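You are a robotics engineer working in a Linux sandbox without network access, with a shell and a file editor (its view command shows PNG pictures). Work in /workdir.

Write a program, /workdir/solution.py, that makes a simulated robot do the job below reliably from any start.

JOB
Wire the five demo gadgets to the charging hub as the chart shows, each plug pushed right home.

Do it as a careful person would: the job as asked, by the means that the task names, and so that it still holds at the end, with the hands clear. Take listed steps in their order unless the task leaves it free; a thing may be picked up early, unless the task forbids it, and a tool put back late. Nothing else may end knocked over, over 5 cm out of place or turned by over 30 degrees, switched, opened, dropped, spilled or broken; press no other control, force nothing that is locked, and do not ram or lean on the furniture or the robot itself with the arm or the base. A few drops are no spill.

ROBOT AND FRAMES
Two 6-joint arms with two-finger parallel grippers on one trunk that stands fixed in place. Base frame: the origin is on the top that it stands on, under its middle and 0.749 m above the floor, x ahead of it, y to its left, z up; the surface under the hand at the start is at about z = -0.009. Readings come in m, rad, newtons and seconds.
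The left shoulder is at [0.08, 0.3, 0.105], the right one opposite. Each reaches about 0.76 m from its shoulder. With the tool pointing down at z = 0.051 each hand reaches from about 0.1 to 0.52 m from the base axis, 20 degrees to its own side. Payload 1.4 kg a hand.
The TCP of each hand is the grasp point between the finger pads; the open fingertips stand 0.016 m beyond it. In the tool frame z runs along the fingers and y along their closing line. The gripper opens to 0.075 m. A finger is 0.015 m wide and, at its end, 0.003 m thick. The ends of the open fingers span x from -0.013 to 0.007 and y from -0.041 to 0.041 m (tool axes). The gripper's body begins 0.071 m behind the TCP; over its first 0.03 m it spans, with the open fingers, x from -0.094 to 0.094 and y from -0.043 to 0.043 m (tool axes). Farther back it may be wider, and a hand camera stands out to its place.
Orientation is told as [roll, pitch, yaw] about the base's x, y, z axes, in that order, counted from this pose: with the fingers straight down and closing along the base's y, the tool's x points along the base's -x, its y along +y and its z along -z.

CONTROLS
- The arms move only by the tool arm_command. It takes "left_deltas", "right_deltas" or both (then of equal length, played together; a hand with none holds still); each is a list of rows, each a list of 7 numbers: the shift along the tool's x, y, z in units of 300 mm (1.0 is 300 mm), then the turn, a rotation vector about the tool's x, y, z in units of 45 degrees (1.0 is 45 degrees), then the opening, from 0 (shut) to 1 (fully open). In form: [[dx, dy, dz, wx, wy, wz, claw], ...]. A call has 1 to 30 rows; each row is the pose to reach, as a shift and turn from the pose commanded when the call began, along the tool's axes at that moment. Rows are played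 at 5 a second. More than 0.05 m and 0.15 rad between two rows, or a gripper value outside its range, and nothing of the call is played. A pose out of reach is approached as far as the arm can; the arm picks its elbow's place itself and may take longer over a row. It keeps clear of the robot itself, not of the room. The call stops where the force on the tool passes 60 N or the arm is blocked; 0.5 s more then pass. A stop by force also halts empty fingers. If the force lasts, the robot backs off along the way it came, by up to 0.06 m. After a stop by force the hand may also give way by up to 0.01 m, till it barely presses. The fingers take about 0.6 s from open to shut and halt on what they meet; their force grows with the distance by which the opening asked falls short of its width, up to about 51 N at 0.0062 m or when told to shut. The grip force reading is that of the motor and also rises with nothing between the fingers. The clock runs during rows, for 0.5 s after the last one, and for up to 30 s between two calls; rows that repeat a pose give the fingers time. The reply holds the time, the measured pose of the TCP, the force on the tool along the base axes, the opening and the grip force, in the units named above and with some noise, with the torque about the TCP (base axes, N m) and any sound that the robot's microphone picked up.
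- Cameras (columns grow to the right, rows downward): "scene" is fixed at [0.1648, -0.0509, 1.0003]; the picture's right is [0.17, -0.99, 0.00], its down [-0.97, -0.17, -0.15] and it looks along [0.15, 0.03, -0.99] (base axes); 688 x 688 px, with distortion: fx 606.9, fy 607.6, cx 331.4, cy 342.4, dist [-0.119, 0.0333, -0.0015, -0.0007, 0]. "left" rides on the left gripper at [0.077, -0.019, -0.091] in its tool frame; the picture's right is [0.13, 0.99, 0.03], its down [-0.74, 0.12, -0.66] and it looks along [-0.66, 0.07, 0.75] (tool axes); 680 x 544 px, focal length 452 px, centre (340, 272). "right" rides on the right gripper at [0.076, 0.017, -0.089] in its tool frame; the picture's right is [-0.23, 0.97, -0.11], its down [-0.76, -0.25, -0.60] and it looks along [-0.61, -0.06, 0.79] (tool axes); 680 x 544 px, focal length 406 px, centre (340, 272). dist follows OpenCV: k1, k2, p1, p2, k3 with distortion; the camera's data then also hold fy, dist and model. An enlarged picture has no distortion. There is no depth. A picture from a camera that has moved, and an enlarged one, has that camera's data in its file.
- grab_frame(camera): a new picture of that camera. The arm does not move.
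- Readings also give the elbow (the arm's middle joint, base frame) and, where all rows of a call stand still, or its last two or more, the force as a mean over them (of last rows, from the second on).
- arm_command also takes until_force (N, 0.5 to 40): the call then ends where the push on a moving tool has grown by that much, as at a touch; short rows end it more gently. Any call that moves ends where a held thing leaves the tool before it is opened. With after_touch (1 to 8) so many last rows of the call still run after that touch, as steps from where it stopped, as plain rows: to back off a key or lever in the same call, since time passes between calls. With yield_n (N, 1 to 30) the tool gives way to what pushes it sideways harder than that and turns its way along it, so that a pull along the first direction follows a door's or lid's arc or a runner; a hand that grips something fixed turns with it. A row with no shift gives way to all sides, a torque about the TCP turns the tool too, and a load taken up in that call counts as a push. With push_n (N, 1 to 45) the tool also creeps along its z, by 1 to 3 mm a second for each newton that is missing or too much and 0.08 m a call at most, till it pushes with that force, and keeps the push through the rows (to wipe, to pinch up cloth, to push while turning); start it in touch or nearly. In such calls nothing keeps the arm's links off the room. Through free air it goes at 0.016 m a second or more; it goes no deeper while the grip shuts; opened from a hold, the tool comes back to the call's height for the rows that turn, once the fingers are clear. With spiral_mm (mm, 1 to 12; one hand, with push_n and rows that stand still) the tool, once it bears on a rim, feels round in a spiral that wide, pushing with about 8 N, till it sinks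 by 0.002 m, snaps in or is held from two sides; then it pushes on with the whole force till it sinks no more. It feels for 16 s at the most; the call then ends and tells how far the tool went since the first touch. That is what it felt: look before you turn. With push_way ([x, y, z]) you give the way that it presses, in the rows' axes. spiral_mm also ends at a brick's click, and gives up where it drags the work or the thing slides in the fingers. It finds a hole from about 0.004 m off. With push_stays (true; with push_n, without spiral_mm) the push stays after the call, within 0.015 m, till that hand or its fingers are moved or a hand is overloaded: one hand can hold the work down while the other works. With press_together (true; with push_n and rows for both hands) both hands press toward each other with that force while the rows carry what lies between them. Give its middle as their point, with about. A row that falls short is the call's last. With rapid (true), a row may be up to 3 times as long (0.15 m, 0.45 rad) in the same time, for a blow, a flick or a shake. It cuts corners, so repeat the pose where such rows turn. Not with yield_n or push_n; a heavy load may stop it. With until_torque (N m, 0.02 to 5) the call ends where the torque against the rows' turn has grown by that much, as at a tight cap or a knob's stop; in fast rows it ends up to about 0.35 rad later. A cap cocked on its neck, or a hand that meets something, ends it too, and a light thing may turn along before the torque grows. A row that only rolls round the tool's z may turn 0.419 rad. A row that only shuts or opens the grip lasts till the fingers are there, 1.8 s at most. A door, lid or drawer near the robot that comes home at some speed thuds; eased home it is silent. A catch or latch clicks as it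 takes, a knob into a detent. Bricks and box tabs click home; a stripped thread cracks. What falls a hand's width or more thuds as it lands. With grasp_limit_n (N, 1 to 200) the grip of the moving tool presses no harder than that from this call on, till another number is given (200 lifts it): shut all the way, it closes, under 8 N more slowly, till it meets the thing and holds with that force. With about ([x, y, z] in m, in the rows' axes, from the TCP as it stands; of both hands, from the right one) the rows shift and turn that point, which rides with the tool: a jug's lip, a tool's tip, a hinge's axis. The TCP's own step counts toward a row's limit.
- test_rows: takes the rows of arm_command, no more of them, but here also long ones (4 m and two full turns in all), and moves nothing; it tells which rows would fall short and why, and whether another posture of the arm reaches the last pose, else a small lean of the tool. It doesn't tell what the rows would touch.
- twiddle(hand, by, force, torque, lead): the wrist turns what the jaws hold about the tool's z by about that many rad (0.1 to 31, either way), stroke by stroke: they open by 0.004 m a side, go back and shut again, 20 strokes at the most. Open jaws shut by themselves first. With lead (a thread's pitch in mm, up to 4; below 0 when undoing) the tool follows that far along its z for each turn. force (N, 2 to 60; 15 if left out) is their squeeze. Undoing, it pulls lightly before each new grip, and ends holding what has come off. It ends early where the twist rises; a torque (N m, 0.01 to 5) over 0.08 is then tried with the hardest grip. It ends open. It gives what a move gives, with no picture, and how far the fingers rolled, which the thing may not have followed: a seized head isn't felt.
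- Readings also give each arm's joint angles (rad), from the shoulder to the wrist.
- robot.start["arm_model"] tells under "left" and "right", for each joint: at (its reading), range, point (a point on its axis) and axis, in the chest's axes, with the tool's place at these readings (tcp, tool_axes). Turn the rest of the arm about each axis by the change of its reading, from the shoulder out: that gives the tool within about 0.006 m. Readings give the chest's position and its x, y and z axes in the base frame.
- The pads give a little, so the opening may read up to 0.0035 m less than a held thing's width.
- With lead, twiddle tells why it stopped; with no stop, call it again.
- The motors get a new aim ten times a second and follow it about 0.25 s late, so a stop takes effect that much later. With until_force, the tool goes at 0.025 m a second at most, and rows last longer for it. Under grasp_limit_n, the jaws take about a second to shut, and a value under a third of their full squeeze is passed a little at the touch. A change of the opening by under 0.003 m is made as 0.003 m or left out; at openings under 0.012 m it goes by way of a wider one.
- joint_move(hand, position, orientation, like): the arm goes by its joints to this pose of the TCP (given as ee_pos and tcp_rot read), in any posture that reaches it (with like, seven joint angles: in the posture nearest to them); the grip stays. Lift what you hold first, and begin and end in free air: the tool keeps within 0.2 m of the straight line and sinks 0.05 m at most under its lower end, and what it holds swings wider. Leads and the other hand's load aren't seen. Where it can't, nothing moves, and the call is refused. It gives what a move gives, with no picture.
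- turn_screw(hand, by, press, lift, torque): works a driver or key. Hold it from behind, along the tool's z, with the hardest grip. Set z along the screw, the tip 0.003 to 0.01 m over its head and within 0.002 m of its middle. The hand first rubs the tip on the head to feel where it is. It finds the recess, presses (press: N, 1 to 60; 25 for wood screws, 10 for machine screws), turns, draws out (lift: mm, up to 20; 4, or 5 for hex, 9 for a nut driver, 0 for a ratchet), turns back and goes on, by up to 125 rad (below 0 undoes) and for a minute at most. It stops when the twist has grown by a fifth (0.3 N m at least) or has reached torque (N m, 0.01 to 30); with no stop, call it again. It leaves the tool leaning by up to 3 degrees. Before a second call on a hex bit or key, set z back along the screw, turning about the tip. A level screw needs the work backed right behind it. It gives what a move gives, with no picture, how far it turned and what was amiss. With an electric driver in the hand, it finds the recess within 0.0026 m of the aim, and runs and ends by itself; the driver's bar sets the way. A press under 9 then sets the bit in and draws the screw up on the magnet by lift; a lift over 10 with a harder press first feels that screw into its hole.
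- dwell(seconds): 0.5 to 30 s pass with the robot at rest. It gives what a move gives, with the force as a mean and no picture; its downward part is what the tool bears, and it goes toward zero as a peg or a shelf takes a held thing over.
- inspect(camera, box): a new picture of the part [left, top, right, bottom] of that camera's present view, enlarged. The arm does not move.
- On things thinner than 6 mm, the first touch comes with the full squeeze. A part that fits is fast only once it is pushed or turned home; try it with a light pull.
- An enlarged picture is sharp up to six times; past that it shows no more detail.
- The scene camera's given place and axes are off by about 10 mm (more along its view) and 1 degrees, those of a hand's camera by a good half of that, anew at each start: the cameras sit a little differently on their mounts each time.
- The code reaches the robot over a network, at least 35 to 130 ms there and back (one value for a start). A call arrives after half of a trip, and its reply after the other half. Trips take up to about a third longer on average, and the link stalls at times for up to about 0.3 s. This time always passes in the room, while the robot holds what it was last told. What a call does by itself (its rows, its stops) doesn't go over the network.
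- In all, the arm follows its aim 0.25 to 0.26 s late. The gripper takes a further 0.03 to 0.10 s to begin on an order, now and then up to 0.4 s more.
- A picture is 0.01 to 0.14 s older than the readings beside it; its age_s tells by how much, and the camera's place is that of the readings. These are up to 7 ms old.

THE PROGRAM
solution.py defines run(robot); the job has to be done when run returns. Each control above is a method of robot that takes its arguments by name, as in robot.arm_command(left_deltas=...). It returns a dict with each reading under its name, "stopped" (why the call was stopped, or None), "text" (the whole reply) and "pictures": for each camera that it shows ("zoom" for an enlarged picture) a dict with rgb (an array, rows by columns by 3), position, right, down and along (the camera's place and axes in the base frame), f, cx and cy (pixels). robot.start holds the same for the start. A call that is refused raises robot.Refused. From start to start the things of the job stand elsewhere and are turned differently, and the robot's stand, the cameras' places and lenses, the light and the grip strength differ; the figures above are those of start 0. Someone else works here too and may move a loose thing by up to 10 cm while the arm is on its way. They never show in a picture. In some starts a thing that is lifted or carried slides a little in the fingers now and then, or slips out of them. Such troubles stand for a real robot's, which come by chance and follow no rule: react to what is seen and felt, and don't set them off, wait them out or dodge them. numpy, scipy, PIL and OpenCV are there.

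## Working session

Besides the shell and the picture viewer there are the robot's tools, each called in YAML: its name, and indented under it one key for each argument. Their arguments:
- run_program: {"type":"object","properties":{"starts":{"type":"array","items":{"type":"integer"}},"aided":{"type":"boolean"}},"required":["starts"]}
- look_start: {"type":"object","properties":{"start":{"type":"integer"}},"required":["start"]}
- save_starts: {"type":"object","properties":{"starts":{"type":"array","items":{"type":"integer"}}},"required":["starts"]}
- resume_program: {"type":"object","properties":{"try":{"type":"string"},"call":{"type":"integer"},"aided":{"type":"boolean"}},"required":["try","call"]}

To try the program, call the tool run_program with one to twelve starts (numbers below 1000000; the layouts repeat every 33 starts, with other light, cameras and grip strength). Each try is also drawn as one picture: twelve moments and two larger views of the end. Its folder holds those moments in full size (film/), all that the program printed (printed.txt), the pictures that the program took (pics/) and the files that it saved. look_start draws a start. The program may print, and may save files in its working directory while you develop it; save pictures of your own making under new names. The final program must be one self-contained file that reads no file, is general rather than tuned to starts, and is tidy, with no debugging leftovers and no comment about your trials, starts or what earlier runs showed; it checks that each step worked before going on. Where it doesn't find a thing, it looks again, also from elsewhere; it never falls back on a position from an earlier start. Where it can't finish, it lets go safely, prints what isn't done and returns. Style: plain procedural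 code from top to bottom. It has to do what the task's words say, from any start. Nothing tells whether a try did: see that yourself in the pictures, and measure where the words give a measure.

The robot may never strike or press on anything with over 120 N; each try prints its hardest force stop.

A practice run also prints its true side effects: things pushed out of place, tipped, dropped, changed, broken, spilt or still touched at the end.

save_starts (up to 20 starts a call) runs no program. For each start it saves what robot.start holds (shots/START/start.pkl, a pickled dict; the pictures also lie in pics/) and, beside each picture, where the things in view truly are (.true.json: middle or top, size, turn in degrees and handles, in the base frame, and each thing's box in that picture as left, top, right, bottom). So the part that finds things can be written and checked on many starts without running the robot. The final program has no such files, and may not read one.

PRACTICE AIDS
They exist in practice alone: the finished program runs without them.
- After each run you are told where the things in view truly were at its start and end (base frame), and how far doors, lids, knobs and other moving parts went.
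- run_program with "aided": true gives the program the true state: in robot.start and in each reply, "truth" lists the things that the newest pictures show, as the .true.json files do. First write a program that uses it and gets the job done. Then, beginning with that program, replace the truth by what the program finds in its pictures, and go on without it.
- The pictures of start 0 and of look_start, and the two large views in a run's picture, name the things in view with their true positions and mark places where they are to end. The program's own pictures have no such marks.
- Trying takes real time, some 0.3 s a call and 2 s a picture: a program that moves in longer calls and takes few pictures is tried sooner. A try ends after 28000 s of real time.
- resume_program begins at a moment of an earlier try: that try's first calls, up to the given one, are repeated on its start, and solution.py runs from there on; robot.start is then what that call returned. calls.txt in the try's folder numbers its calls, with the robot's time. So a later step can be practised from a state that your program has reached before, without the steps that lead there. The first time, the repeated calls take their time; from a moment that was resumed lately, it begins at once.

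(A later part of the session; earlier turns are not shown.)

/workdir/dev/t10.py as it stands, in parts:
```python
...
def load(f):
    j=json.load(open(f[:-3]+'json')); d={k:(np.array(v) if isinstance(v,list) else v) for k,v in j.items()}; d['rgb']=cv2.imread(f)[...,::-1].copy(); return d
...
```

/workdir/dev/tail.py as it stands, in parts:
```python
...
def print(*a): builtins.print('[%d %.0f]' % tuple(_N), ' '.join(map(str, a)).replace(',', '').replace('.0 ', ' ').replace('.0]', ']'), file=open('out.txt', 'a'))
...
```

run_program:
  starts: [104,66,68,77,80,83,84,90,91,93,94,67]
  aided: false

```text
start 104: the program ran to its end; ended at 1342 s after 1139 calls; force stops 0; side effects: none; picture: runs/050_start104/film.png
truly, at the start (base frame, m): yellow lead middle [0.269, -0.057, 0.004]; yellow large plug middle [0.216, 0.081, 0.004], turned 27.0 degrees; yellow round plug middle [0.309, -0.219, 0.003], turned -171.0 degrees; red lead middle [0.164, -0.188, 0.001]; red large plug middle [0.131, -0.031, 0.002], turned -8.0 degrees; red small plug middle [0.254, -0.312, 0.004], turned -126.0 degrees; green lead middle [0.271, -0.137, 0.003]; green large plug middle [0.171, -0.012, 0.002], turned 59.0 degrees; green round plug middle [0.314, -0.301, 0.003], turned -172.0 degrees; blue lead middle [0.245, -0.131, 0.003]; blue large plug middle [0.21, 0.018, 0.002], turned 27.0 degrees; blue small plug middle [0.164, -0.25, 0.002], turned 114.0 degrees; purple lead middle [0.251, -0.084, 0.002]; purple large plug middle [0.306, 0.058, 0.004], turned -56.0 degrees; purple small plug middle [0.226, -0.251, 0.002], turned 173.0 degrees; camera module middle [0.329, -0.499, 0.012], turned -92.0 degrees
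truly, at the end (base frame, m): yellow lead middle [0.257, 0.022, 0.04]; yellow large plug middle [0.313, 0.008, 0.017], turned -87.0 degrees; yellow round plug middle [0.373, 0.03, 0.064], turned 99.0 degrees; red lead middle [0.277, 0.062, 0.037]; red large plug middle [0.312, -0.032, 0.016], turned -92.0 degrees; red small plug middle [0.376, 0.134, 0.063], turned -91.0 degrees; green lead middle [0.282, -0.079, 0.037]; green large plug middle [0.311, -0.074, 0.016], turned -90.0 degrees; green round plug middle [0.366, -0.178, 0.064], turned -93.0 degrees; blue lead middle [0.286, -0.049, 0.033]; blue large plug middle [0.31, -0.113, 0.017], turned -96.0 degrees; blue small plug middle [0.37, -0.075, 0.064], turned 91.0 degrees; purple lead middle [0.258, -0.224, 0.03]; purple large plug middle [0.309, -0.155, 0.017], turned -91.0 degrees; purple small plug middle [0.365, -0.283, 0.064], turned 89.0 degrees; front cover middle [0.205, -0.51, 0.007], turned -114.0 degrees

start 66: the program ran to its end; ended at 909 s after 799 calls; force stops 0; side effects: none; picture: runs/050_start66/film.png
truly, at the start (base frame, m): yellow lead middle [0.323, 0.033, -0.004]; yellow large plug middle [0.336, 0.179, -0.004], turned 39.0 degrees; yellow round plug middle [0.333, -0.117, -0.003], turned -153.0 degrees; red lead middle [0.165, 0.003, -0.007]; red large plug middle [0.12, 0.114, -0.005], turned 73.0 degrees; red small plug middle [0.186, -0.132, -0.005], turned -131.0 degrees; green lead middle [0.374, -0.079, -0.007]; green large plug middle [0.354, 0.091, -0.005], turned 7.0 degrees; green round plug middle [0.394, -0.25, -0.003], turned -173.0 degrees; blue lead middle [0.279, -0.004, -0.006]; blue large plug middle [0.29, 0.165, -0.005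], turned -4.0 degrees; blue small plug middle [0.318, -0.163, -0.005], turned -152.0 degrees; purple lead middle [0.264, 0.087, -0.007]; purple large plug middle [0.328, 0.239, -0.005], turned -14.0 degrees; purple small plug middle [0.2, -0.065, -0.005], turned 164.0 degrees; camera module middle [0.477, -0.416, 0.006], turned -80.0 degrees
truly, at the end (base frame, m): yellow lead middle [0.305, 0.061, 0.02]; yellow large plug middle [0.357, 0.077, 0.01], turned 100.0 degrees; yellow round plug middle [0.411, 0.11, 0.058], turned 100.0 degrees; red lead middle [0.305, 0.135, 0.019]; red large plug middle [0.364, 0.037, 0.01], turned -81.0 degrees; red small plug middle [0.392, 0.212, 0.057], turned -79.0 degrees; green lead middle [0.345, -0.081, 0.008]; green large plug middle [0.371, -0.003, 0.009], turned -80.0 degrees; green round plug middle [0.448, -0.096, 0.058], turned -77.0 degrees; blue lead middle [0.336, -0.059, 0.016]; blue large plug middle [0.379, -0.043, 0.01], turned -81.0 degrees; blue small plug middle [0.429, 0.007, 0.057], turned -78.0 degrees; purple lead middle [0.357, -0.164, 0.018]; purple large plug middle [0.386, -0.084, 0.01], turned 100.0 degrees; purple small plug middle [0.467, -0.197, 0.057], turned -80.0 degrees; front cover middle [0.349, -0.452, 0.001], turned -104.0 degrees

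start 68: the program ran to its end; ended at 954 s after 794 calls; force stops 0; side effects: none; picture: runs/050_start68/film.png
truly, at the start (base frame, m): yellow lead middle [0.332, -0.042, -0.004]; yellow large plug middle [0.358, 0.099, -0.003], turned 24.0 degrees; yellow round plug middle [0.23, -0.163, -0.002], turned 160.0 degrees; red lead middle [0.15, -0.094, -0.005]; red large plug middle [0.138, 0.068, -0.003], turned 23.0 degrees; red small plug middle [0.175, -0.244, -0.003], turned -129.0 degrees; green lead middle [0.316, -0.109, -0.003]; green large plug middle [0.343, 0.02, -0.003], turned 15.0 degrees; green round plug middle [0.285, -0.261, -0.002], turned 179.0 degrees; blue lead middle [0.348, -0.199, -0.005]; blue large plug middle [0.271, -0.052, -0.003], turned 33.0 degrees; blue small plug middle [0.371, -0.363, -0.003], turned 176.0 degrees; purple lead middle [0.192, -0.019, -0.003]; purple large plug middle [0.292, 0.113, -0.003], turned -45.0 degrees; purple small plug middle [0.17, -0.175, -0.003], turned -166.0 degrees; wiring chart middle [0.62, -0.149, 0.206], turned -97.0 degrees
truly, at the end (base frame, m): yellow lead middle [0.362, -0.065, 0.018]; yellow large plug middle [0.378, -0.043, 0.011], turned -95.0 degrees; yellow round plug middle [0.441, -0.027, 0.059], turned -95.0 degrees; red lead middle [0.339, 0.025, 0.025]; red large plug middle [0.374, -0.083, 0.012], turned -97.0 degrees; red small plug middle [0.448, 0.077, 0.059], turned -95.0 degrees; green lead middle [0.319, -0.198, 0.018]; green large plug middle [0.37, -0.125, 0.011], turned -93.0 degrees; green round plug middle [0.422, -0.234, 0.058], turned 82.0 degrees; blue lead middle [0.34, -0.158, 0.018]; blue large plug middle [0.366, -0.165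, 0.012], turned -95.0 degrees; blue small plug middle [0.429, -0.13, 0.06], turned -95.0 degrees; purple lead middle [0.303, -0.281, 0.02]; purple large plug middle [0.363, -0.206, 0.012], turned -96.0 degrees; purple small plug middle [0.409, -0.337, 0.059], turned -94.0 degrees; front cover middle [0.26, -0.56, 0.002], turned -96.0 degrees

start 77: the program ran to its end; ended at 922 s after 742 calls; force stops 0; side effects: none; picture: runs/050_start77/film.png
truly, at the start (base frame, m): yellow lead middle [0.401, 0.093, 0.002]; yellow large plug middle [0.386, 0.262, 0.004], turned 11.0 degrees; yellow round plug middle [0.38, -0.077, 0.005], turned 167.0 degrees; red lead middle [0.19, 0.024, 0.002]; red large plug middle [0.172, 0.189, 0.004], turned 27.0 degrees; red small plug middle [0.184, -0.146, 0.004], turned -174.0 degrees; green lead middle [0.291, -0.092, 0.002]; green large plug middle [0.313, 0.075, 0.004], turned -23.0 degrees; green round plug middle [0.297, -0.263, 0.005], turned 179.0 degrees; blue lead middle [0.373, 0.031, 0.003]; blue large plug middle [0.463, 0.172, 0.004], turned -44.0 degrees; blue small plug middle [0.342, -0.131, 0.004], turned -178.0 degrees; purple lead middle [0.217, 0.022, 0.003]; purple large plug middle [0.266, 0.172, 0.004], turned -46.0 degrees; purple small plug middle [0.254, -0.137, 0.004], turned -166.0 degrees; camera module middle [0.349, -0.434, 0.014], turned -99.0 degrees
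truly, at the end (base frame, m): yellow lead middle [0.344, 0.068, 0.034]; yellow large plug middle [0.397, 0.075, 0.019], turned -100.0 degrees; yellow round plug middle [0.461, 0.084, 0.065], turned -98.0 degrees; red lead middle [0.359, 0.139, 0.034]; red large plug middle [0.39, 0.033, 0.019], turned -100.0 degrees; red small plug middle [0.475, 0.186, 0.067], turned -98.0 degrees; green lead middle [0.323, -0.074, 0.024]; green large plug middle [0.384, -0.009, 0.019], turned -99.0 degrees; green round plug middle [0.429, -0.122, 0.066], turned -98.0 degrees; blue lead middle [0.341, -0.062, 0.023]; blue large plug middle [0.377, -0.051, 0.019], turned -100.0 degrees; blue small plug middle [0.443, -0.019, 0.065], turned -98.0 degrees; purple lead middle [0.307, -0.164, 0.03]; purple large plug middle [0.371, -0.094, 0.019], turned -98.0 degrees; purple small plug middle [0.411, -0.224, 0.065], turned -98.0 degrees; chassis middle [0.201, -0.534, 0.01], turned -112.0 degrees

start 80: the program ran to its end; ended at 927 s after 746 calls; force stops 0; side effects: none; picture: runs/050_start80/film.png
truly, at the start (base frame, m): yellow lead middle [0.298, 0.156, -0.004]; yellow large plug middle [0.243, 0.317, -0.002], turned 19.0 degrees; yellow round plug middle [0.353, -0.009, 0.0], turned -161.0 degrees; red lead middle [0.103, -0.004, -0.004]; red large plug middle [0.076, 0.153, -0.002], turned -12.0 degrees; red small plug middle [0.219, -0.097, -0.002], turned -95.0 degrees; green lead middle [0.33, -0.062, -0.003]; green large plug middle [0.316, 0.107, 0.004], turned -1.0 degrees; green round plug middle [0.367, -0.231, 0.0], turned -166.0 degrees; blue lead middle [0.282, 0.002, -0.003]; blue large plug middle [0.35, 0.144, -0.002],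 turned -49.0 degrees; blue small plug middle [0.317, -0.152, -0.002], turned -147.0 degrees; purple lead middle [0.196, 0.118, -0.004]; purple large plug middle [0.138, 0.272, -0.002], turned 36.0 degrees; purple small plug middle [0.221, -0.049, -0.002], turned -161.0 degrees; camera module middle [0.486, -0.387, 0.009], turned -77.0 degrees
truly, at the end (base frame, m): yellow lead middle [0.317, 0.065, 0.02]; yellow large plug middle [0.345, 0.101, 0.012], turned -77.0 degrees; yellow round plug middle [0.397, 0.135, 0.061], turned -78.0 degrees; red lead middle [0.291, 0.155, 0.024]; red large plug middle [0.354, 0.061, 0.012], turned -78.0 degrees; red small plug middle [0.375, 0.237, 0.06], turned -77.0 degrees; green lead middle [0.329, -0.065, 0.031]; green large plug middle [0.363, 0.02, 0.012], turned -76.0 degrees; green round plug middle [0.442, -0.068, 0.061], turned -77.0 degrees; blue lead middle [0.319, -0.027, 0.028]; blue large plug middle [0.372, -0.019, 0.012], turned -79.0 degrees; blue small plug middle [0.421, 0.033, 0.059], turned -75.0 degrees; purple lead middle [0.346, -0.147, 0.023]; purple large plug middle [0.381, -0.06, 0.013], turned -76.0 degrees; purple small plug middle [0.467, -0.169, 0.059], turned -77.0 degrees; front cover middle [0.385, -0.428, 0.003], turned -63.0 degrees

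start 83: the program ran to its end; ended at 875 s after 764 calls; force stops 0; side effects: none; picture: runs/050_start83/film.png
truly, at the start (base frame, m): yellow lead middle [0.26, 0.016, 0.002]; yellow large plug middle [0.341, 0.167, 0.002], turned -28.0 degrees; yellow round plug middle [0.176, -0.132, 0.004], turned 150.0 degrees; red lead middle [0.153, 0.066, 0.0]; red large plug middle [0.207, 0.218, 0.002], turned -35.0 degrees; red small plug middle [0.18, -0.087, 0.002], turned -174.0 degrees; green lead middle [0.297, -0.14, 0.0]; green large plug middle [0.33, 0.029, 0.002], turned -12.0 degrees; green round plug middle [0.26, -0.306, 0.003], turned 165.0 degrees; blue lead middle [0.227, -0.049, 0.002]; blue large plug middle [0.254, 0.114, 0.002], turned -24.0 degrees; blue small plug middle [0.26, -0.211, 0.002], turned -172.0 degrees; purple lead middle [0.293, 0.033, 0.001]; purple large plug middle [0.264, 0.191, 0.002], turned 42.0 degrees; purple small plug middle [0.345, -0.119, 0.003], turned -170.0 degrees; camera module middle [0.316, -0.458, 0.012], turned -101.0 degrees
truly, at the end (base frame, m): yellow lead middle [0.343, 0.03, 0.017]; yellow large plug middle [0.38, 0.049, 0.017], turned -101.0 degrees; yellow round plug middle [0.447, 0.055, 0.063], turned -100.0 degrees; red lead middle [0.342, 0.101, 0.055]; red large plug middle [0.372, 0.007, 0.018], turned -101.0 degrees; red small plug middle [0.462, 0.158, 0.065], turned -100.0 degrees; green lead middle [0.305, -0.099, 0.021]; green large plug middle [0.364, -0.034, 0.018], turned -102.0 degrees; green round plug middle [0.408, -0.149, 0.063], turned -99.0 degrees; blue lead middle [0.325, -0.092, 0.02]; blue large plug middle [0.357, -0.077, 0.017], turned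 -101.0 degrees; blue small plug middle [0.424, -0.047, 0.063], turned -99.0 degrees; purple lead middle [0.287, -0.184, 0.024]; purple large plug middle [0.349, -0.119, 0.017], turned -100.0 degrees; purple small plug middle [0.385, -0.25, 0.064], turned -101.0 degrees; front cover middle [0.222, -0.46, 0.008], turned -87.0 degrees

start 84: the program ran to its end; ended at 1275 s after 1094 calls; force stops 0; side effects: none; picture: runs/050_start84/film.png
truly, at the start (base frame, m): yellow lead middle [0.319, 0.07, 0.002]; yellow large plug middle [0.286, 0.239, 0.004], turned 11.0 degrees; yellow round plug middle [0.345, -0.099, 0.005], turned -175.0 degrees; red lead middle [0.166, 0.014, 0.002]; red large plug middle [0.129, 0.178, 0.004], turned 1.0 degrees; red small plug middle [0.153, -0.143, 0.004], turned 148.0 degrees; green lead middle [0.309, -0.096, 0.005]; green large plug middle [0.364, 0.061, 0.005], turned -2.0 degrees; green round plug middle [0.289, -0.243, 0.005], turned -135.0 degrees; blue lead middle [0.365, -0.156, 0.002]; blue large plug middle [0.352, 0.015, 0.004], turned -2.0 degrees; blue small plug middle [0.392, -0.324, 0.004], turned -170.0 degrees; purple lead middle [0.203, 0.076, 0.002]; purple large plug middle [0.248, 0.234, 0.004], turned -13.0 degrees; purple small plug middle [0.249, -0.064, 0.004], turned -131.0 degrees; camera module middle [0.365, -0.43, 0.015], turned -93.0 degrees
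truly, at the end (base frame, m): yellow lead middle [0.323, 0.06, 0.024]; yellow large plug middle [0.359, 0.084, 0.019], turned -93.0 degrees; yellow round plug middle [0.424, 0.097, 0.065], turned -93.0 degrees; red lead middle [0.323, 0.148, 0.028]; red large plug middle [0.357, 0.041, 0.02], turned -93.0 degrees; red small plug middle [0.427, 0.201, 0.066], turned -93.0 degrees; green lead middle [0.306, -0.044, 0.031]; green large plug middle [0.355, -0.003, 0.019], turned -95.0 degrees; green round plug middle [0.414, -0.111, 0.065], turned -93.0 degrees; blue lead middle [0.312, -0.019, 0.029]; blue large plug middle [0.352, -0.046, 0.02], turned -95.0 degrees; blue small plug middle [0.416, -0.007, 0.066], turned -91.0 degrees; purple lead middle [0.35, -0.116, 0.049]; purple large plug middle [0.35, -0.091, 0.02], turned 87.0 degrees; purple small plug middle [0.405, -0.212, 0.066], turned -100.0 degrees; chassis middle [0.222, -0.536, 0.011], turned -91.0 degrees

start 90: the program ran to its end; ended at 1010 s after 838 calls; force stops 0; side effects: none; picture: runs/050_start90/film.png
truly, at the start (base frame, m): yellow lead middle [0.219, 0.049, -0.007]; yellow large plug middle [0.268, 0.207, -0.005], turned -20.0 degrees; yellow round plug middle [0.206, -0.111, -0.004], turned 168.0 degrees; red lead middle [0.12, 0.013, -0.007]; red large plug middle [0.193, 0.147, -0.005], turned -45.0 degrees; red small plug middle [0.172, -0.121, -0.005], turned -133.0 degrees; green lead middle [0.345, -0.004, -0.006]; green large plug middle [0.427, 0.145, -0.005], turned -28.0 degrees; green round plug middle [0.268, -0.157, -0.003], turned 153.0 degrees; blue lead middle [0.292, -0.105, -0.006]; blue large plug middle [0.366, 0.048, -0.002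], turned -24.0 degrees; blue small plug middle [0.213, -0.256, -0.005], turned 153.0 degrees; purple lead middle [0.361, 0.054, -0.006]; purple large plug middle [0.374, 0.224, -0.005], turned -5.0 degrees; purple small plug middle [0.345, -0.116, -0.005], turned 172.0 degrees; camera module middle [0.309, -0.436, 0.005], turned -102.0 degrees
truly, at the end (base frame, m): yellow lead middle [0.353, 0.047, 0.011]; yellow large plug middle [0.383, 0.066, 0.009], turned -102.0 degrees; yellow round plug middle [0.447, 0.076, 0.057], turned -101.0 degrees; red lead middle [0.35, 0.137, 0.027]; red large plug middle [0.375, 0.026, 0.009], turned -102.0 degrees; red small plug middle [0.465, 0.178, 0.058], turned -101.0 degrees; green lead middle [0.354, -0.043, 0.011]; green large plug middle [0.367, -0.014, 0.009], turned -102.0 degrees; green round plug middle [0.405, -0.128, 0.057], turned -101.0 degrees; blue lead middle [0.335, -0.036, 0.022]; blue large plug middle [0.359, -0.053, 0.009], turned -103.0 degrees; blue small plug middle [0.424, -0.026, 0.057], turned 79.0 degrees; purple lead middle [0.283, -0.162, 0.015]; purple large plug middle [0.349, -0.094, 0.009], turned -101.0 degrees; purple small plug middle [0.382, -0.23, 0.056], turned -101.0 degrees; chassis middle [0.147, -0.545, 0.002], turned -105.0 degrees

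start 91: the program ran to its end; ended at 973 s after 837 calls; force stops 0; side effects: none; picture: runs/050_start91/film.png
truly, at the start (base frame, m): yellow lead middle [0.335, 0.101, -0.004]; yellow large plug middle [0.385, 0.264, -0.003], turned -17.0 degrees; yellow round plug middle [0.285, -0.065, -0.001], turned 163.0 degrees; red lead middle [0.178, 0.084, -0.005]; red large plug middle [0.12, 0.242, -0.003], turned 18.0 degrees; red small plug middle [0.187, -0.081, -0.003], turned 164.0 degrees; green lead middle [0.354, 0.035, -0.002]; green large plug middle [0.34, 0.202, -0.002], turned 11.0 degrees; green round plug middle [0.357, -0.121, 0.0], turned -132.0 degrees; blue lead middle [0.241, 0.05, -0.005]; blue large plug middle [0.247, 0.219, -0.003], turned -3.0 degrees; blue small plug middle [0.237, -0.119, -0.003], turned 166.0 degrees; purple lead middle [0.361, 0.138, 0.003]; purple large plug middle [0.353, 0.307, -0.003], turned -2.0 degrees; purple small plug middle [0.391, -0.026, 0.032], turned -165.0 degrees; front cover middle [0.164, -0.387, 0.003], turned -106.0 degrees
truly, at the end (base frame, m): yellow lead middle [0.343, 0.113, 0.031]; yellow large plug middle [0.4, 0.109, 0.011], turned -105.0 degrees; yellow round plug middle [0.461, 0.116, 0.06], turned -104.0 degrees; red lead middle [0.366, 0.174, 0.028]; red large plug middle [0.39, 0.069, 0.012], turned -105.0 degrees; red small plug middle [0.489, 0.217, 0.059], turned -104.0 degrees; green lead middle [0.33, -0.052, 0.014]; green large plug middle [0.379, 0.032, 0.012], turned -110.0 degrees; green round plug middle [0.409, -0.085, 0.06], turned -104.0 degrees; blue lead middle [0.324, -0.011, 0.039]; blue large plug middle [0.37, -0.009, 0.012],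 turned -106.0 degrees; blue small plug middle [0.437, 0.015, 0.059], turned -104.0 degrees; purple lead middle [0.348, -0.114, 0.016]; purple large plug middle [0.36, -0.049, 0.012], turned -105.0 degrees; purple small plug middle [0.385, -0.186, 0.059], turned -104.0 degrees; chassis middle [0.157, -0.496, 0.004], turned -88.0 degrees

start 93: the program ran to its end; ended at 1486 s after 1249 calls; force stops 0; side effects: none; picture: runs/050_start93/film.png
truly, at the start (base frame, m): yellow lead middle [0.294, -0.039, -0.003]; yellow large plug middle [0.285, 0.131, -0.003], turned 2.0 degrees; yellow round plug middle [0.299, -0.211, -0.001], turned 179.0 degrees; red lead middle [0.102, -0.017, -0.004]; red large plug middle [0.076, 0.15, -0.003], turned 1.0 degrees; red small plug middle [0.148, -0.178, -0.002], turned -179.0 degrees; green lead middle [0.185, 0.014, -0.004]; green large plug middle [0.147, 0.177, -0.003], turned 15.0 degrees; green round plug middle [0.182, -0.155, -0.001], turned 171.0 degrees; blue lead middle [0.285, -0.117, -0.004]; blue large plug middle [0.301, 0.052, -0.003], turned -1.0 degrees; blue small plug middle [0.269, -0.287, -0.002], turned 178.0 degrees; purple lead middle [0.253, 0.149, -0.004]; purple large plug middle [0.279, 0.314, -0.003], turned -17.0 degrees; purple small plug middle [0.256, -0.013, -0.002], turned 165.0 degrees; wiring chart middle [0.549, 0.078, 0.207], turned -92.0 degrees
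truly, at the end (base frame, m): yellow lead middle [0.262, 0.072, 0.022]; yellow large plug middle [0.298, 0.098, 0.012], turned -91.0 degrees; yellow round plug middle [0.361, 0.119, 0.059], turned -91.0 degrees; red lead middle [0.253, 0.137, 0.052]; red large plug middle [0.297, 0.057, 0.012], turned -91.0 degrees; red small plug middle [0.359, 0.223, 0.06], turned -90.0 degrees; green lead middle [0.246, -0.055, 0.016]; green large plug middle [0.297, 0.016, 0.012], turned -92.0 degrees; green round plug middle [0.357, -0.089, 0.059], turned -90.0 degrees; blue lead middle [0.244, -0.027, 0.029]; blue large plug middle [0.296, -0.025, 0.012], turned -92.0 degrees; blue small plug middle [0.356, 0.014, 0.059], turned -90.0 degrees; purple lead middle [0.245, -0.149, 0.018]; purple large plug middle [0.294, -0.067, 0.012], turned -89.0 degrees; purple small plug middle [0.353, -0.194, 0.059], turned -90.0 degrees; chassis middle [0.195, -0.551, 0.004], turned -86.0 degrees

start 94: the program ran to its end; ended at 901 s after 776 calls; force stops 0; side effects: none; picture: runs/050_start94/film.png
truly, at the start (base frame, m): yellow lead middle [0.396, 0.169, -0.003]; yellow large plug middle [0.393, 0.309, -0.003], turned 60.0 degrees; yellow round plug middle [0.382, 0.002, -0.001], turned -179.0 degrees; red lead middle [0.119, 0.048, -0.005]; red large plug middle [0.203, 0.189, -0.004], turned -49.0 degrees; red small plug middle [0.127, -0.109, -0.004], turned -152.0 degrees; green lead middle [0.368, -0.07, -0.005]; green large plug middle [0.364, 0.102, -0.002], turned 3.0 degrees; green round plug middle [0.359, -0.242, -0.002], turned 175.0 degrees; blue lead middle [0.346, 0.085, -0.005]; blue large plug middle [0.409, 0.242, -0.004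], turned -17.0 degrees; blue small plug middle [0.322, -0.077, -0.004], turned -171.0 degrees; purple lead middle [0.376, 0.015, -0.003]; purple large plug middle [0.423, 0.172, -0.004], turned -12.0 degrees; purple small plug middle [0.393, -0.126, -0.003], turned -139.0 degrees; camera module middle [0.35, -0.369, 0.007], turned -101.0 degrees
truly, at the end (base frame, m): yellow lead middle [0.377, 0.116, 0.019]; yellow large plug middle [0.415, 0.139, 0.012], turned -101.0 degrees; yellow round plug middle [0.479, 0.144, 0.058], turned -99.0 degrees; red lead middle [0.383, 0.207, 0.025]; red large plug middle [0.407, 0.097, 0.012], turned -101.0 degrees; red small plug middle [0.498, 0.247, 0.058], turned -100.0 degrees; green lead middle [0.337, 0.018, 0.026]; green large plug middle [0.399, 0.056, 0.012], turned -105.0 degrees; green round plug middle [0.44, -0.059, 0.059], turned -101.0 degrees; blue lead middle [0.353, 0.063, 0.02]; blue large plug middle [0.391, 0.012, 0.012], turned -102.0 degrees; blue small plug middle [0.459, 0.043, 0.058], turned 80.0 degrees; purple lead middle [0.318, -0.1, 0.022]; purple large plug middle [0.383, -0.03, 0.012], turned -101.0 degrees; purple small plug middle [0.42, -0.161, 0.058], turned -100.0 degrees; chassis middle [0.197, -0.479, 0.003], turned -72.0 degrees

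start 67: the program ran to its end; ended at 790 s after 686 calls; force stops 0; side effects: none; picture: runs/050_start67/film.png
truly, at the start (base frame, m): yellow lead middle [0.32, 0.073, -0.006]; yellow large plug middle [0.384, 0.231, -0.004], turned -22.0 degrees; yellow round plug middle [0.254, -0.088, -0.002], turned 158.0 degrees; red lead middle [0.195, -0.075, -0.005]; red large plug middle [0.181, 0.086, -0.004], turned 23.0 degrees; red small plug middle [0.247, -0.211, -0.004], turned -123.0 degrees; green lead middle [0.345, -0.042, -0.005]; green large plug middle [0.365, 0.121, -0.004], turned 1.0 degrees; green round plug middle [0.348, -0.209, -0.002], turned 164.0 degrees; blue lead middle [0.227, -0.002, -0.006]; blue large plug middle [0.199, 0.166, -0.004], turned 9.0 degrees; blue small plug middle [0.254, -0.171, -0.004], turned -171.0 degrees; purple lead middle [0.205, -0.002, -0.004]; purple large plug middle [0.274, 0.149, -0.004], turned -43.0 degrees; purple small plug middle [0.136, -0.149, -0.003], turned 129.0 degrees; camera module middle [0.32, -0.395, 0.006], turned -100.0 degrees
truly, at the end (base frame, m): yellow lead middle [0.336, 0.088, 0.019]; yellow large plug middle [0.378, 0.109, 0.01], turned -99.0 degrees; yellow round plug middle [0.438, 0.122, 0.059], turned -99.0 degrees; red lead middle [0.341, 0.178, 0.026]; red large plug middle [0.37, 0.07, 0.01], turned -101.0 degrees; red small plug middle [0.457, 0.224, 0.058], turned -99.0 degrees; green lead middle [0.3, -0.03, 0.013]; green large plug middle [0.364, 0.029, 0.01], turned -99.0 degrees; green round plug middle [0.403, -0.084, 0.059], turned -99.0 degrees; blue lead middle [0.314, -0.017, 0.019]; blue large plug middle [0.357, -0.011, 0.011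], turned -100.0 degrees; blue small plug middle [0.422, 0.019, 0.058], turned -99.0 degrees; purple lead middle [0.311, -0.09, 0.02]; purple large plug middle [0.35, -0.051, 0.011], turned -100.0 degrees; purple small plug middle [0.386, -0.186, 0.058], turned -99.0 degrees; chassis middle [0.166, -0.496, 0.003], turned -96.0 degrees
```

```bash
cd /workdir && cmp solution.py runs/050_start67/solution.py && echo same; for d in runs/050_*; do echo "$d: [$(cat $d/printed.txt | head -5)]"; done; ls runs/050_start84 runs/050_start84/film; cat > /tmp/e50.py <<'E'
import numpy as np
# per start: hub plugs y r g b p ; gadget plugs y r g b p (mm)
D={104:([313,8,17,312,-32,16,311,-74,16,310,-113,17,309,-155,17],[373,30,64,376,134,63,366,-178,64,370,-75,64,365,-283,64]),
66:([357,77,10,364,37,10,371,-3,9,379,-43,10,386,-84,10],[411,110,58,392,212,57,448,-96,58,429,7,57,467,-197,57]),
68:([378,-43,11,374,-83,12,370,-125,11,366,-165,12,363,-206,12],[441,-27,59,448,77,59,422,-234,58,429,-130,60,409,-337,59]),
77:([397,75,19,390,33,19,384,-9,19,377,-51,19,371,-94,19],[461,84,65,475,186,67,429,-122,66,443,-19,65,411,-224,65]),
80:([345,101,12,354,61,12,363,20,12,372,-19,12,381,-60,13],[397,135,61,375,237,60,442,-68,61,421,33,59,467,-169,59]),
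83:([380,49,17,372,7,18,364,-34,18,357,-77,17,349,-119,17],[447,55,63,462,158,65,408,-149,63,424,-47,63,385,-250,64]),
84:([359,84,19,357,41,20,355,-3,19,352,-46,20,350,-91,20],[424,97,65,427,201,66,414,-111,65,416,-7,66,405,-212,66]),
90:([383,66,9,375,26,9,367,-14,9,359,-53,9,349,-94,9],[447,76,57,465,178,58,405,-128,57,424,-26,57,382,-230,56]),
91:([400,109,11,390,69,12,379,32,12,370,-9,12,360,-49,12],[461,116,60,489,217,59,409,-85,60,437,15,59,385,-186,59]),
93:([298,98,12,297,57,12,297,16,12,296,-25,12,294,-67,12],[361,119,59,359,223,60,357,-89,59,356,14,59,353,-194,59]),
94:([415,139,12,407,97,12,399,56,12,391,12,12,383,-30,12],[479,144,58,498,247,58,440,-59,59,459,43,58,420,-161,58]),
67:([378,109,10,370,70,10,364,29,10,357,-11,11,350,-51,11],[438,122,59,457,224,58,403,-84,59,422,19,58,386,-186,58])}
np.set_printoptions(precision=1,suppress=True,linewidth=200)
for s,(h,g) in D.items():
    h=np.reshape(h,(5,3)).astype(float); g=np.reshape(g,(5,3)).astype(float)
    v=(g[1]-g[4])[:2]; v/=np.hypot(*v); u=np.array([v[1],-v[0]]); o=np.median(h[:,:2]@u); c=np.mean(h[:,:2]@v)
    print(s,'hub depth',h[:,:2]@u-o,'v',(h[:,:2]@v-c).round(),'| gadget depth',g[:,:2]@u-o,'v',(g[:,:2]@v-c).round())
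E
python3 /tmp/e50.py
```

```text
same
runs/050_start104: []
runs/050_start66: []
runs/050_start67: []
runs/050_start68: []
runs/050_start77: []
runs/050_start80: []
runs/050_start83: []
runs/050_start84: []
runs/050_start90: []
runs/050_start91: []
runs/050_start93: []
runs/050_start94: []
runs/050_start84:
calls.txt
film
film.png
pics
printed.txt
solution.py

runs/050_start84/film:
00_0s.png
01_42s.png
02_97s.png
03_137s.png
04_195s.png
05_309s.png
06_427s.png
07_654s.png
08_765s.png
09_896s.png
10_1102s.png
11_1275s.png
104 hub depth [-0.2 -0.1  0.   0.   0.1] v [ 81.  41.  -1. -40. -82.] | gadget depth [59.2 59.5 57.7 59.  59.5] v [ 105.  209. -103.   -0. -208.]
66 hub depth [ 0.3  0.  -0.3  0.3 -0.2] v [ 81.  41.   0. -41. -82.] | gadget depth [59.4 59.1 58.6 58.5 59.1] v [ 104.  208. -105.   -0. -208.]
68 hub depth [ 0.2  0.  -0.  -0.3  0.6] v [ 82.  42.  -1. -41. -82.] | gadget depth [61.5 58.7 62.  59.2 58.7] v [ 104.  208. -104.   -0. -208.]
77 hub depth [ 0.  -0.4  0.1 -0.3  0.4] v [ 85.  43.   0. -42. -86.] | gadget depth [61.8 59.9 62.  59.9 59.9] v [ 104.  207. -104.   -1. -208.]
80 hub depth [ 0.2  0.1 -0.2  0.  -0.3] v [ 82.  41.  -1. -41. -83.] | gadget depth [58.4 59.5 57.4 59.3 59.5] v [ 104.  208. -104.   -1. -208.]
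83 hub depth [ 0.  -0.1 -0.3  0.8  0.7] v [ 85.  42.   1. -43. -86.] | gadget depth [64.7 60.4 64.2 61.  60.4] v [ 104.  208. -104.   -1. -208.]
84 hub depth [-0.3  0.   0.3 -0.4  0. ] v [ 87.  44.   0. -43. -88.] | gadget depth [63.9 61.4 65.  61.5 61.4] v [ 104.  208. -105.   -1. -206.]
90 hub depth [-0.1  0.   0.1  0.1 -1.6] v [ 81.  41.  -0. -40. -82.] | gadget depth [60.6 57.9 60.1 58.4 57.9] v [ 104.  208. -104.   -1. -209.]
91 hub depth [-0.3  0.  -1.4  0.1  0.4] v [ 81.  40.   1. -41. -82.] | gadget depth [57.  58.9 56.9 59.  58.9] v [ 103.  208. -104.   -1. -208.]
93 hub depth [ 0.2 -0.2  0.4  0.  -1.4] v [ 82.  41.   0. -41. -83.] | gadget depth [62.9 59.4 61.9 59.4 59.4] v [ 104.  208. -104.   -1. -209.]
94 hub depth [-0.   0.  -0.2  0.2  0.3] v [ 86.  43.   1. -44. -86.] | gadget depth [61.9 61.2 61.7 61.2 61.2] v [ 103.  207. -104.   -0. -208.]
67 hub depth [ 0.2 -1.   0.1  0.  -0.1] v [ 81.  41.  -0. -41. -81.] | gadget depth [57.1 58.4 57.8 58.9 58.4] v [ 104.  208. -105.   -0. -208.]
```

View /workdir/runs/050_start84/film.png

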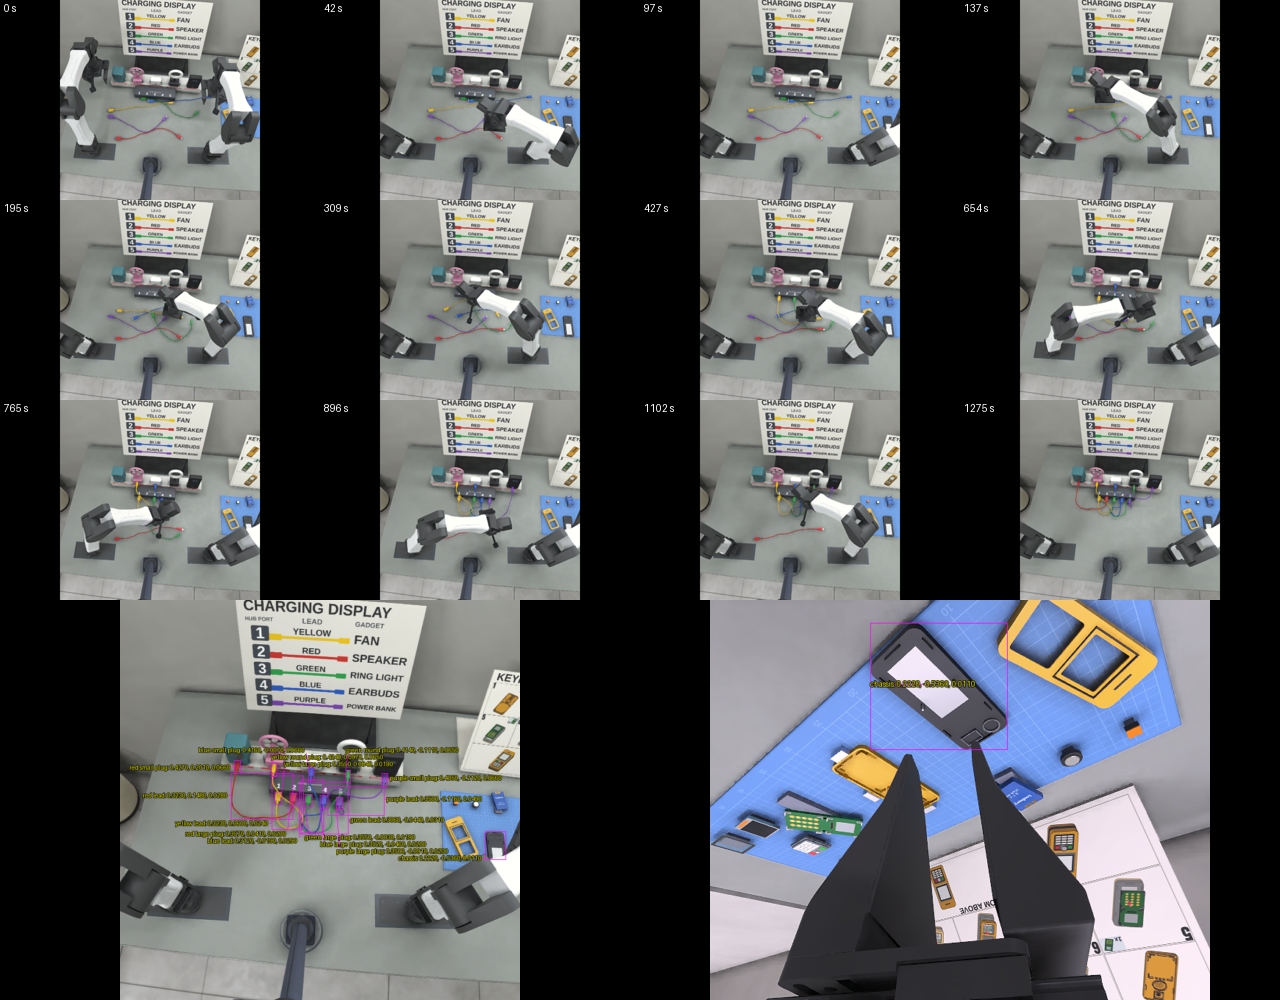

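```bash
cd /workdir && cat dev/ends.py | cut -c1-220 | head -60; echo ----; cat dev/seat.py | cut -c1-220 | head -40; echo ----; python3 dev/ends.py 2>&1 | cut -c1-220 | tail -40
```

```text
"""ends.py RUN.. : last overhead picture of each"""
exec(open('/workdir/dev/env.py').read())
ims=[]
for run in sys.argv[1:]:
    w=ld(P(run,'table')[-1]); r=w['rig']
    g=grid(r['origin']+0.02*UP,r['axes'][:,0],np.arange(0.09,-0.2,-0.001),r['axes'][:,1],np.arange(0.26,-0.26,-0.001))
    im=bgr(mosaic(w['tiles'],g)); cv2.putText(im,run[4:],(5,280),0,0.7,(0,255,255),2); ims.append(im)
ims+=[ims[0]*0]*(-len(ims)%3); cv2.imwrite('/tmp/v.png',np.vstack([np.hstack(ims[i:i+3]) for i in range(0,len(ims),3)]))
----
"""seat.py RUN.. : the plugs at the end, enlarged"""
exec(open('/workdir/dev/env.py').read())
ims=[]
for run in sys.argv[1:]:
    w=ld(P(run,'table')[-1]); rig=w['rig']; row=[]
    for j in sorted(w['jobs'],key=lambda j:(j['kind']!='large',j['lead'])):
        area=patch(socket_place(w,j)+UP*0.003,rig['heading'],np.arange(9,-21,-0.2),np.arange(15,-15,-0.2))
        im=bgr(mosaic(w['tiles'],area)); im[:,0]=255; im[0]=255; row.append(im)
    im=np.hstack(row); cv2.putText(im,run[:4]+run[9:],(3,14),0,0.5,(0,255,255),1); ims.append(im)
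cv2.imwrite('/tmp/v.png',np.vstack(ims))
----
Traceback (most recent call last):
  File "/workdir/dev/ends.py", line 8, in <module>
    ims+=[ims[0]*0]*(-len(ims)%3); cv2.imwrite('/tmp/v.png',np.vstack([np.hstack(ims[i:i+3]) for i in range(0,len(ims),3)]))
          ~~~^^^
IndexError: list index out of range
```

```bash
cd /workdir && ls runs | cut -c1-3 | uniq -c | tr '\n' ' '; for r in 042_start65 043_start65 044_start65 045_start65; do echo "== $r"; grep -E "push|snap|pop|pull|short|seat" runs/$r/out.txt | cut -c1-260 | head -14; done
```

```text
      1 002       1 004       1 005       1 006       1 007       1 008       3 009       1 010       1 011       1 012       1 013       1 014       1 015       1 016      12 017       1 018       1 019       1 020       6 021       2 022       2 023       3 024       2 025       1 026       3 027       4 028       8 029       1 030      10 031       8 032      12 033       8 034      11 035       1 036       1 037       1 038       1 039      12 040       1 041       1 042       1 043       1 044       1 045      12 046       1 047       1 048      12 049      12 050 == 042_start65
== 043_start65
[25 629] STOPPED ["(row 16: the arm would meet the robot's body; short by 0.021 m and 0.0"] [271 325 92]
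[37 650] heard: snap
[39 652]   push stuck (2 3.8 -0.3 3.4) (2 1.7 0.7 1.5) (19 5.7 -0.5 4.4) (2 3 0.4 1.3) (24 9.1 -0.6 3.9) (2 6.9 0 1.3) ([307 334 57] 13 87)
[41 655]   pulled 5.1
[42 656] STOPPED ["(row 2: the arm would meet the robot's body; short by 0.02 m and 0.07 "] [296 336 68]
[42 656]   pulled 5.1
[43 657] STOPPED ["(row 1: the arm would meet the robot's body; short by 0.019 m and 0.07"] [296 336 68]
[43 657]   pulled 5.1
[44 658] STOPPED ["(row 1: the arm would meet the robot's body; short by 0.02 m and 0.07 "] [296 336 68]
[44 658]   pulled 5.1
[45 659] STOPPED ["(row 1: the arm would meet the robot's body; short by 0.007 m and 0 "] [296 336 68]
[48 660] STOPPED ["(row 3: the arm would meet the robot's body; short by 0.029 m and 0.01"] [294 337 71]
[53 663] heard: pop
[59 665] STOPPED ["(row 2: the arm would meet the robot's body; short by 0.004 m and 0 "] [245 323 103]
== 044_start65
[25 629] STOPPED ["(row 16: the arm would meet the robot's body; short by 0.024 m and 0.0"] [271 322 93]
[37 651]   push missed (2 1.7 -3.1 2.7) (2 0.1 -0.8 -1.2) 
[42 654] STOPPED ["(row 3: the arm would meet the robot's body; short by 0.015 m and 0.01"] [271 343 97]
[61 693] heard: snap
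[63 695]   push stuck (2 4.2 -0.7 1.0) (2 2.1 -0.7 -0.9) (19 7.2 -1 2.2) (2 4.2 0 -0.8) (24 8.9 -1 2.3) (2 6.1 -0.1 -0.7) ([307 334 55] 13 95)
[65 697]   pulled 4.0
[66 698] STOPPED ["(row 2: the arm would meet the robot's body; short by 0.018 m and 0.07"] [296 336 66]
[66 698]   pulled 3.4
[67 699] STOPPED ["(row 1: the arm would meet the robot's body; short by 0.019 m and 0.07"] [296 336 66]
[67 699]   pulled 3.4
[68 700] STOPPED ["(row 1: the arm would meet the robot's body; short by 0.024 m and 0.08"] [296 336 66]
[68 700]   pulled 3.4
[69 701] STOPPED ["(row 1: the arm would meet the robot's body; short by 0.007 m and 0 "] [296 336 66]
[72 702] STOPPED ["(row 3: the arm would meet the robot's body; short by 0.025 m and 0.01"] [293 338 78]
== 045_start65
[36 651] heard: snap
[37 652]   push SHORT (2 2 -1 3.2) (2 0.4 -0.3 0.8) (19 3 -1.3 4.3) (2 0.4 -0.2 0.6) (24 8.9 -0.8 3.5) (2 6.7 -1.4 0.4)
[40 656]   pulled 5.9
[41 657] STOPPED ["(row 3: the arm would meet the robot's body; short by 0.017 m and 0.07"] [296 337 68]
[42 658] STOPPED ["(row 1: the arm would meet the robot's body; short by 0.009 m and 0.03"] [296 337 68]
[42 658]   pulled 5.2
[43 659] STOPPED ["(row 1: the arm would meet the robot's body; short by 0.017 m and 0.07"] [296 337 68]
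[44 659] STOPPED ["(row 1: the arm would meet the robot's body; short by 0.009 m and 0.03"] [296 337 68]
[44 659]   pulled 5.2
[45 660] STOPPED ["(row 1: the arm would meet the robot's body; short by 0.023 m and 0.08"] [296 337 68]
[46 661] STOPPED ["(row 1: the arm would meet the robot's body; short by 0.008 m and 0.03"] [296 337 68]
[46 661]   pulled 5.2
[48 663] STOPPED ["(row 1: the arm would meet the robot's body; short by 0.008 m and 0 "] [271 334 52]
[50 664] STOPPED ["(row 1: the arm would meet the robot's body; short by 0.015 m and 0 "] [266 334 52]
```

```bash
cd /workdir && ls runs/050_start90/pics | wc -l; ls runs/050_start90/pics | tail -12; cat runs/050_start90/pics/$(ls runs/050_start90/pics | grep json | tail -1) | head -c 900; echo; tail -5 runs/050_start90/calls.txt; ls shots/0 shots/0/pics; python3 -c "
import json,glob
d=json.load(open(glob.glob('/workdir/shots/0/pics/*scene*true.json')[0])); print(str(d)[:1500])"
```

```text
336
873_left.json
873_left.png
874_zoom.json
874_zoom.png
875_zoom.json
875_zoom.png
880_zoom.json
880_zoom.png
893_zoom.json
893_zoom.png
894_zoom.json
894_zoom.png
{"position": [0.0168, 0.0501, 0.9822], "right": [-0.1505, -0.9886, 0.0], "down": [-0.9387, 0.1429, -0.3136], "along": [0.31, -0.0472, -0.9495], "f": 1199.9, "cx": -41.5, "cy": 165.8, "age_s": 0.032}
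834 1006.6 s arm_command
835 1006.8 s test_rows
836 1010.2 s arm_command
837 1010.2 s inspect
838 1010.3 s inspect
shots/0:
pics
start.pkl

shots/0/pics:
000_left.json
000_left.png
000_left.true.json
000_right.json
000_right.png
000_right.true.json
000_scene.json
000_scene.png
000_scene.true.json
{'time_s': 0.0, 'things': [{'name': 'yellow lead', 'centre': [0.343, 0.026, -0.004], 'corners': [[0.335, -0.123, -0.003], [0.335, -0.123, -0.003], [0.349, 0.174, -0.004], [0.349, 0.174, -0.004]], 'top_z': 0.001, 'box': [222, 307, 395, 345]}, {'name': 'yellow large plug', 'centre': [0.343, 0.194, -0.005], 'size': [0.015, 0.008, 0.043], 'yaw': 17.0, 'tilt': 87, 'foot_top_z': [-0.009, 0.0], 'box': [197, 306, 222, 316]}, {'name': 'yellow round plug', 'centre': [0.333, -0.146, -0.003], 'size': [0.011, 0.011, 0.048], 'yaw': 174.0, 'tilt': 90, 'foot_top_z': [-0.009, 0.002], 'box': [395, 342, 423, 353]}, {'name': 'red lead', 'centre': [0.172, 0.006, -0.007], 'corners': [[0.124, 0.138, -0.005], [0.186, -0.14, -0.005], [0.186, -0.14, -0.005], [0.124, 0.138, -0.005]], 'top_z': -0.005, 'box': [219, 416, 392, 447]}, {'name': 'red large plug', 'centre': [0.109, 0.152, -0.005], 'size': [0.015, 0.008, 0.043], 'yaw': 47.0, 'tilt': 90, 'foot_top_z': [-0.009, -0.001], 'box': [197, 445, 220, 464]}, {'name': 'red small plug', 'centre': [0.19, -0.16, -0.005], 'size': [0.013, 0.008, 0.044], 'yaw': -168.0, 'tilt': 90, 'foot_top_z': [-0.009, -0.001], 'box': [392, 430, 419, 439]}, {'name': 'green lead', 'centre': [0.374, -0.079, -0.007], 'corners': [[0.392, -0.228, -0.003], [0.392, -0.228, -0.003], [0.357, 0.07, -0.005], [0.357, 0.07, -0.005]], 'top_z': -0.003, 'box': [284, 314, 462, 323]}, {'name': 'green large plug', 'centre': [0.354, 0.091, -0.005], 'size': [0.015, 0.008, 0.043], 'yaw': 7.0, 'tilt'
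```

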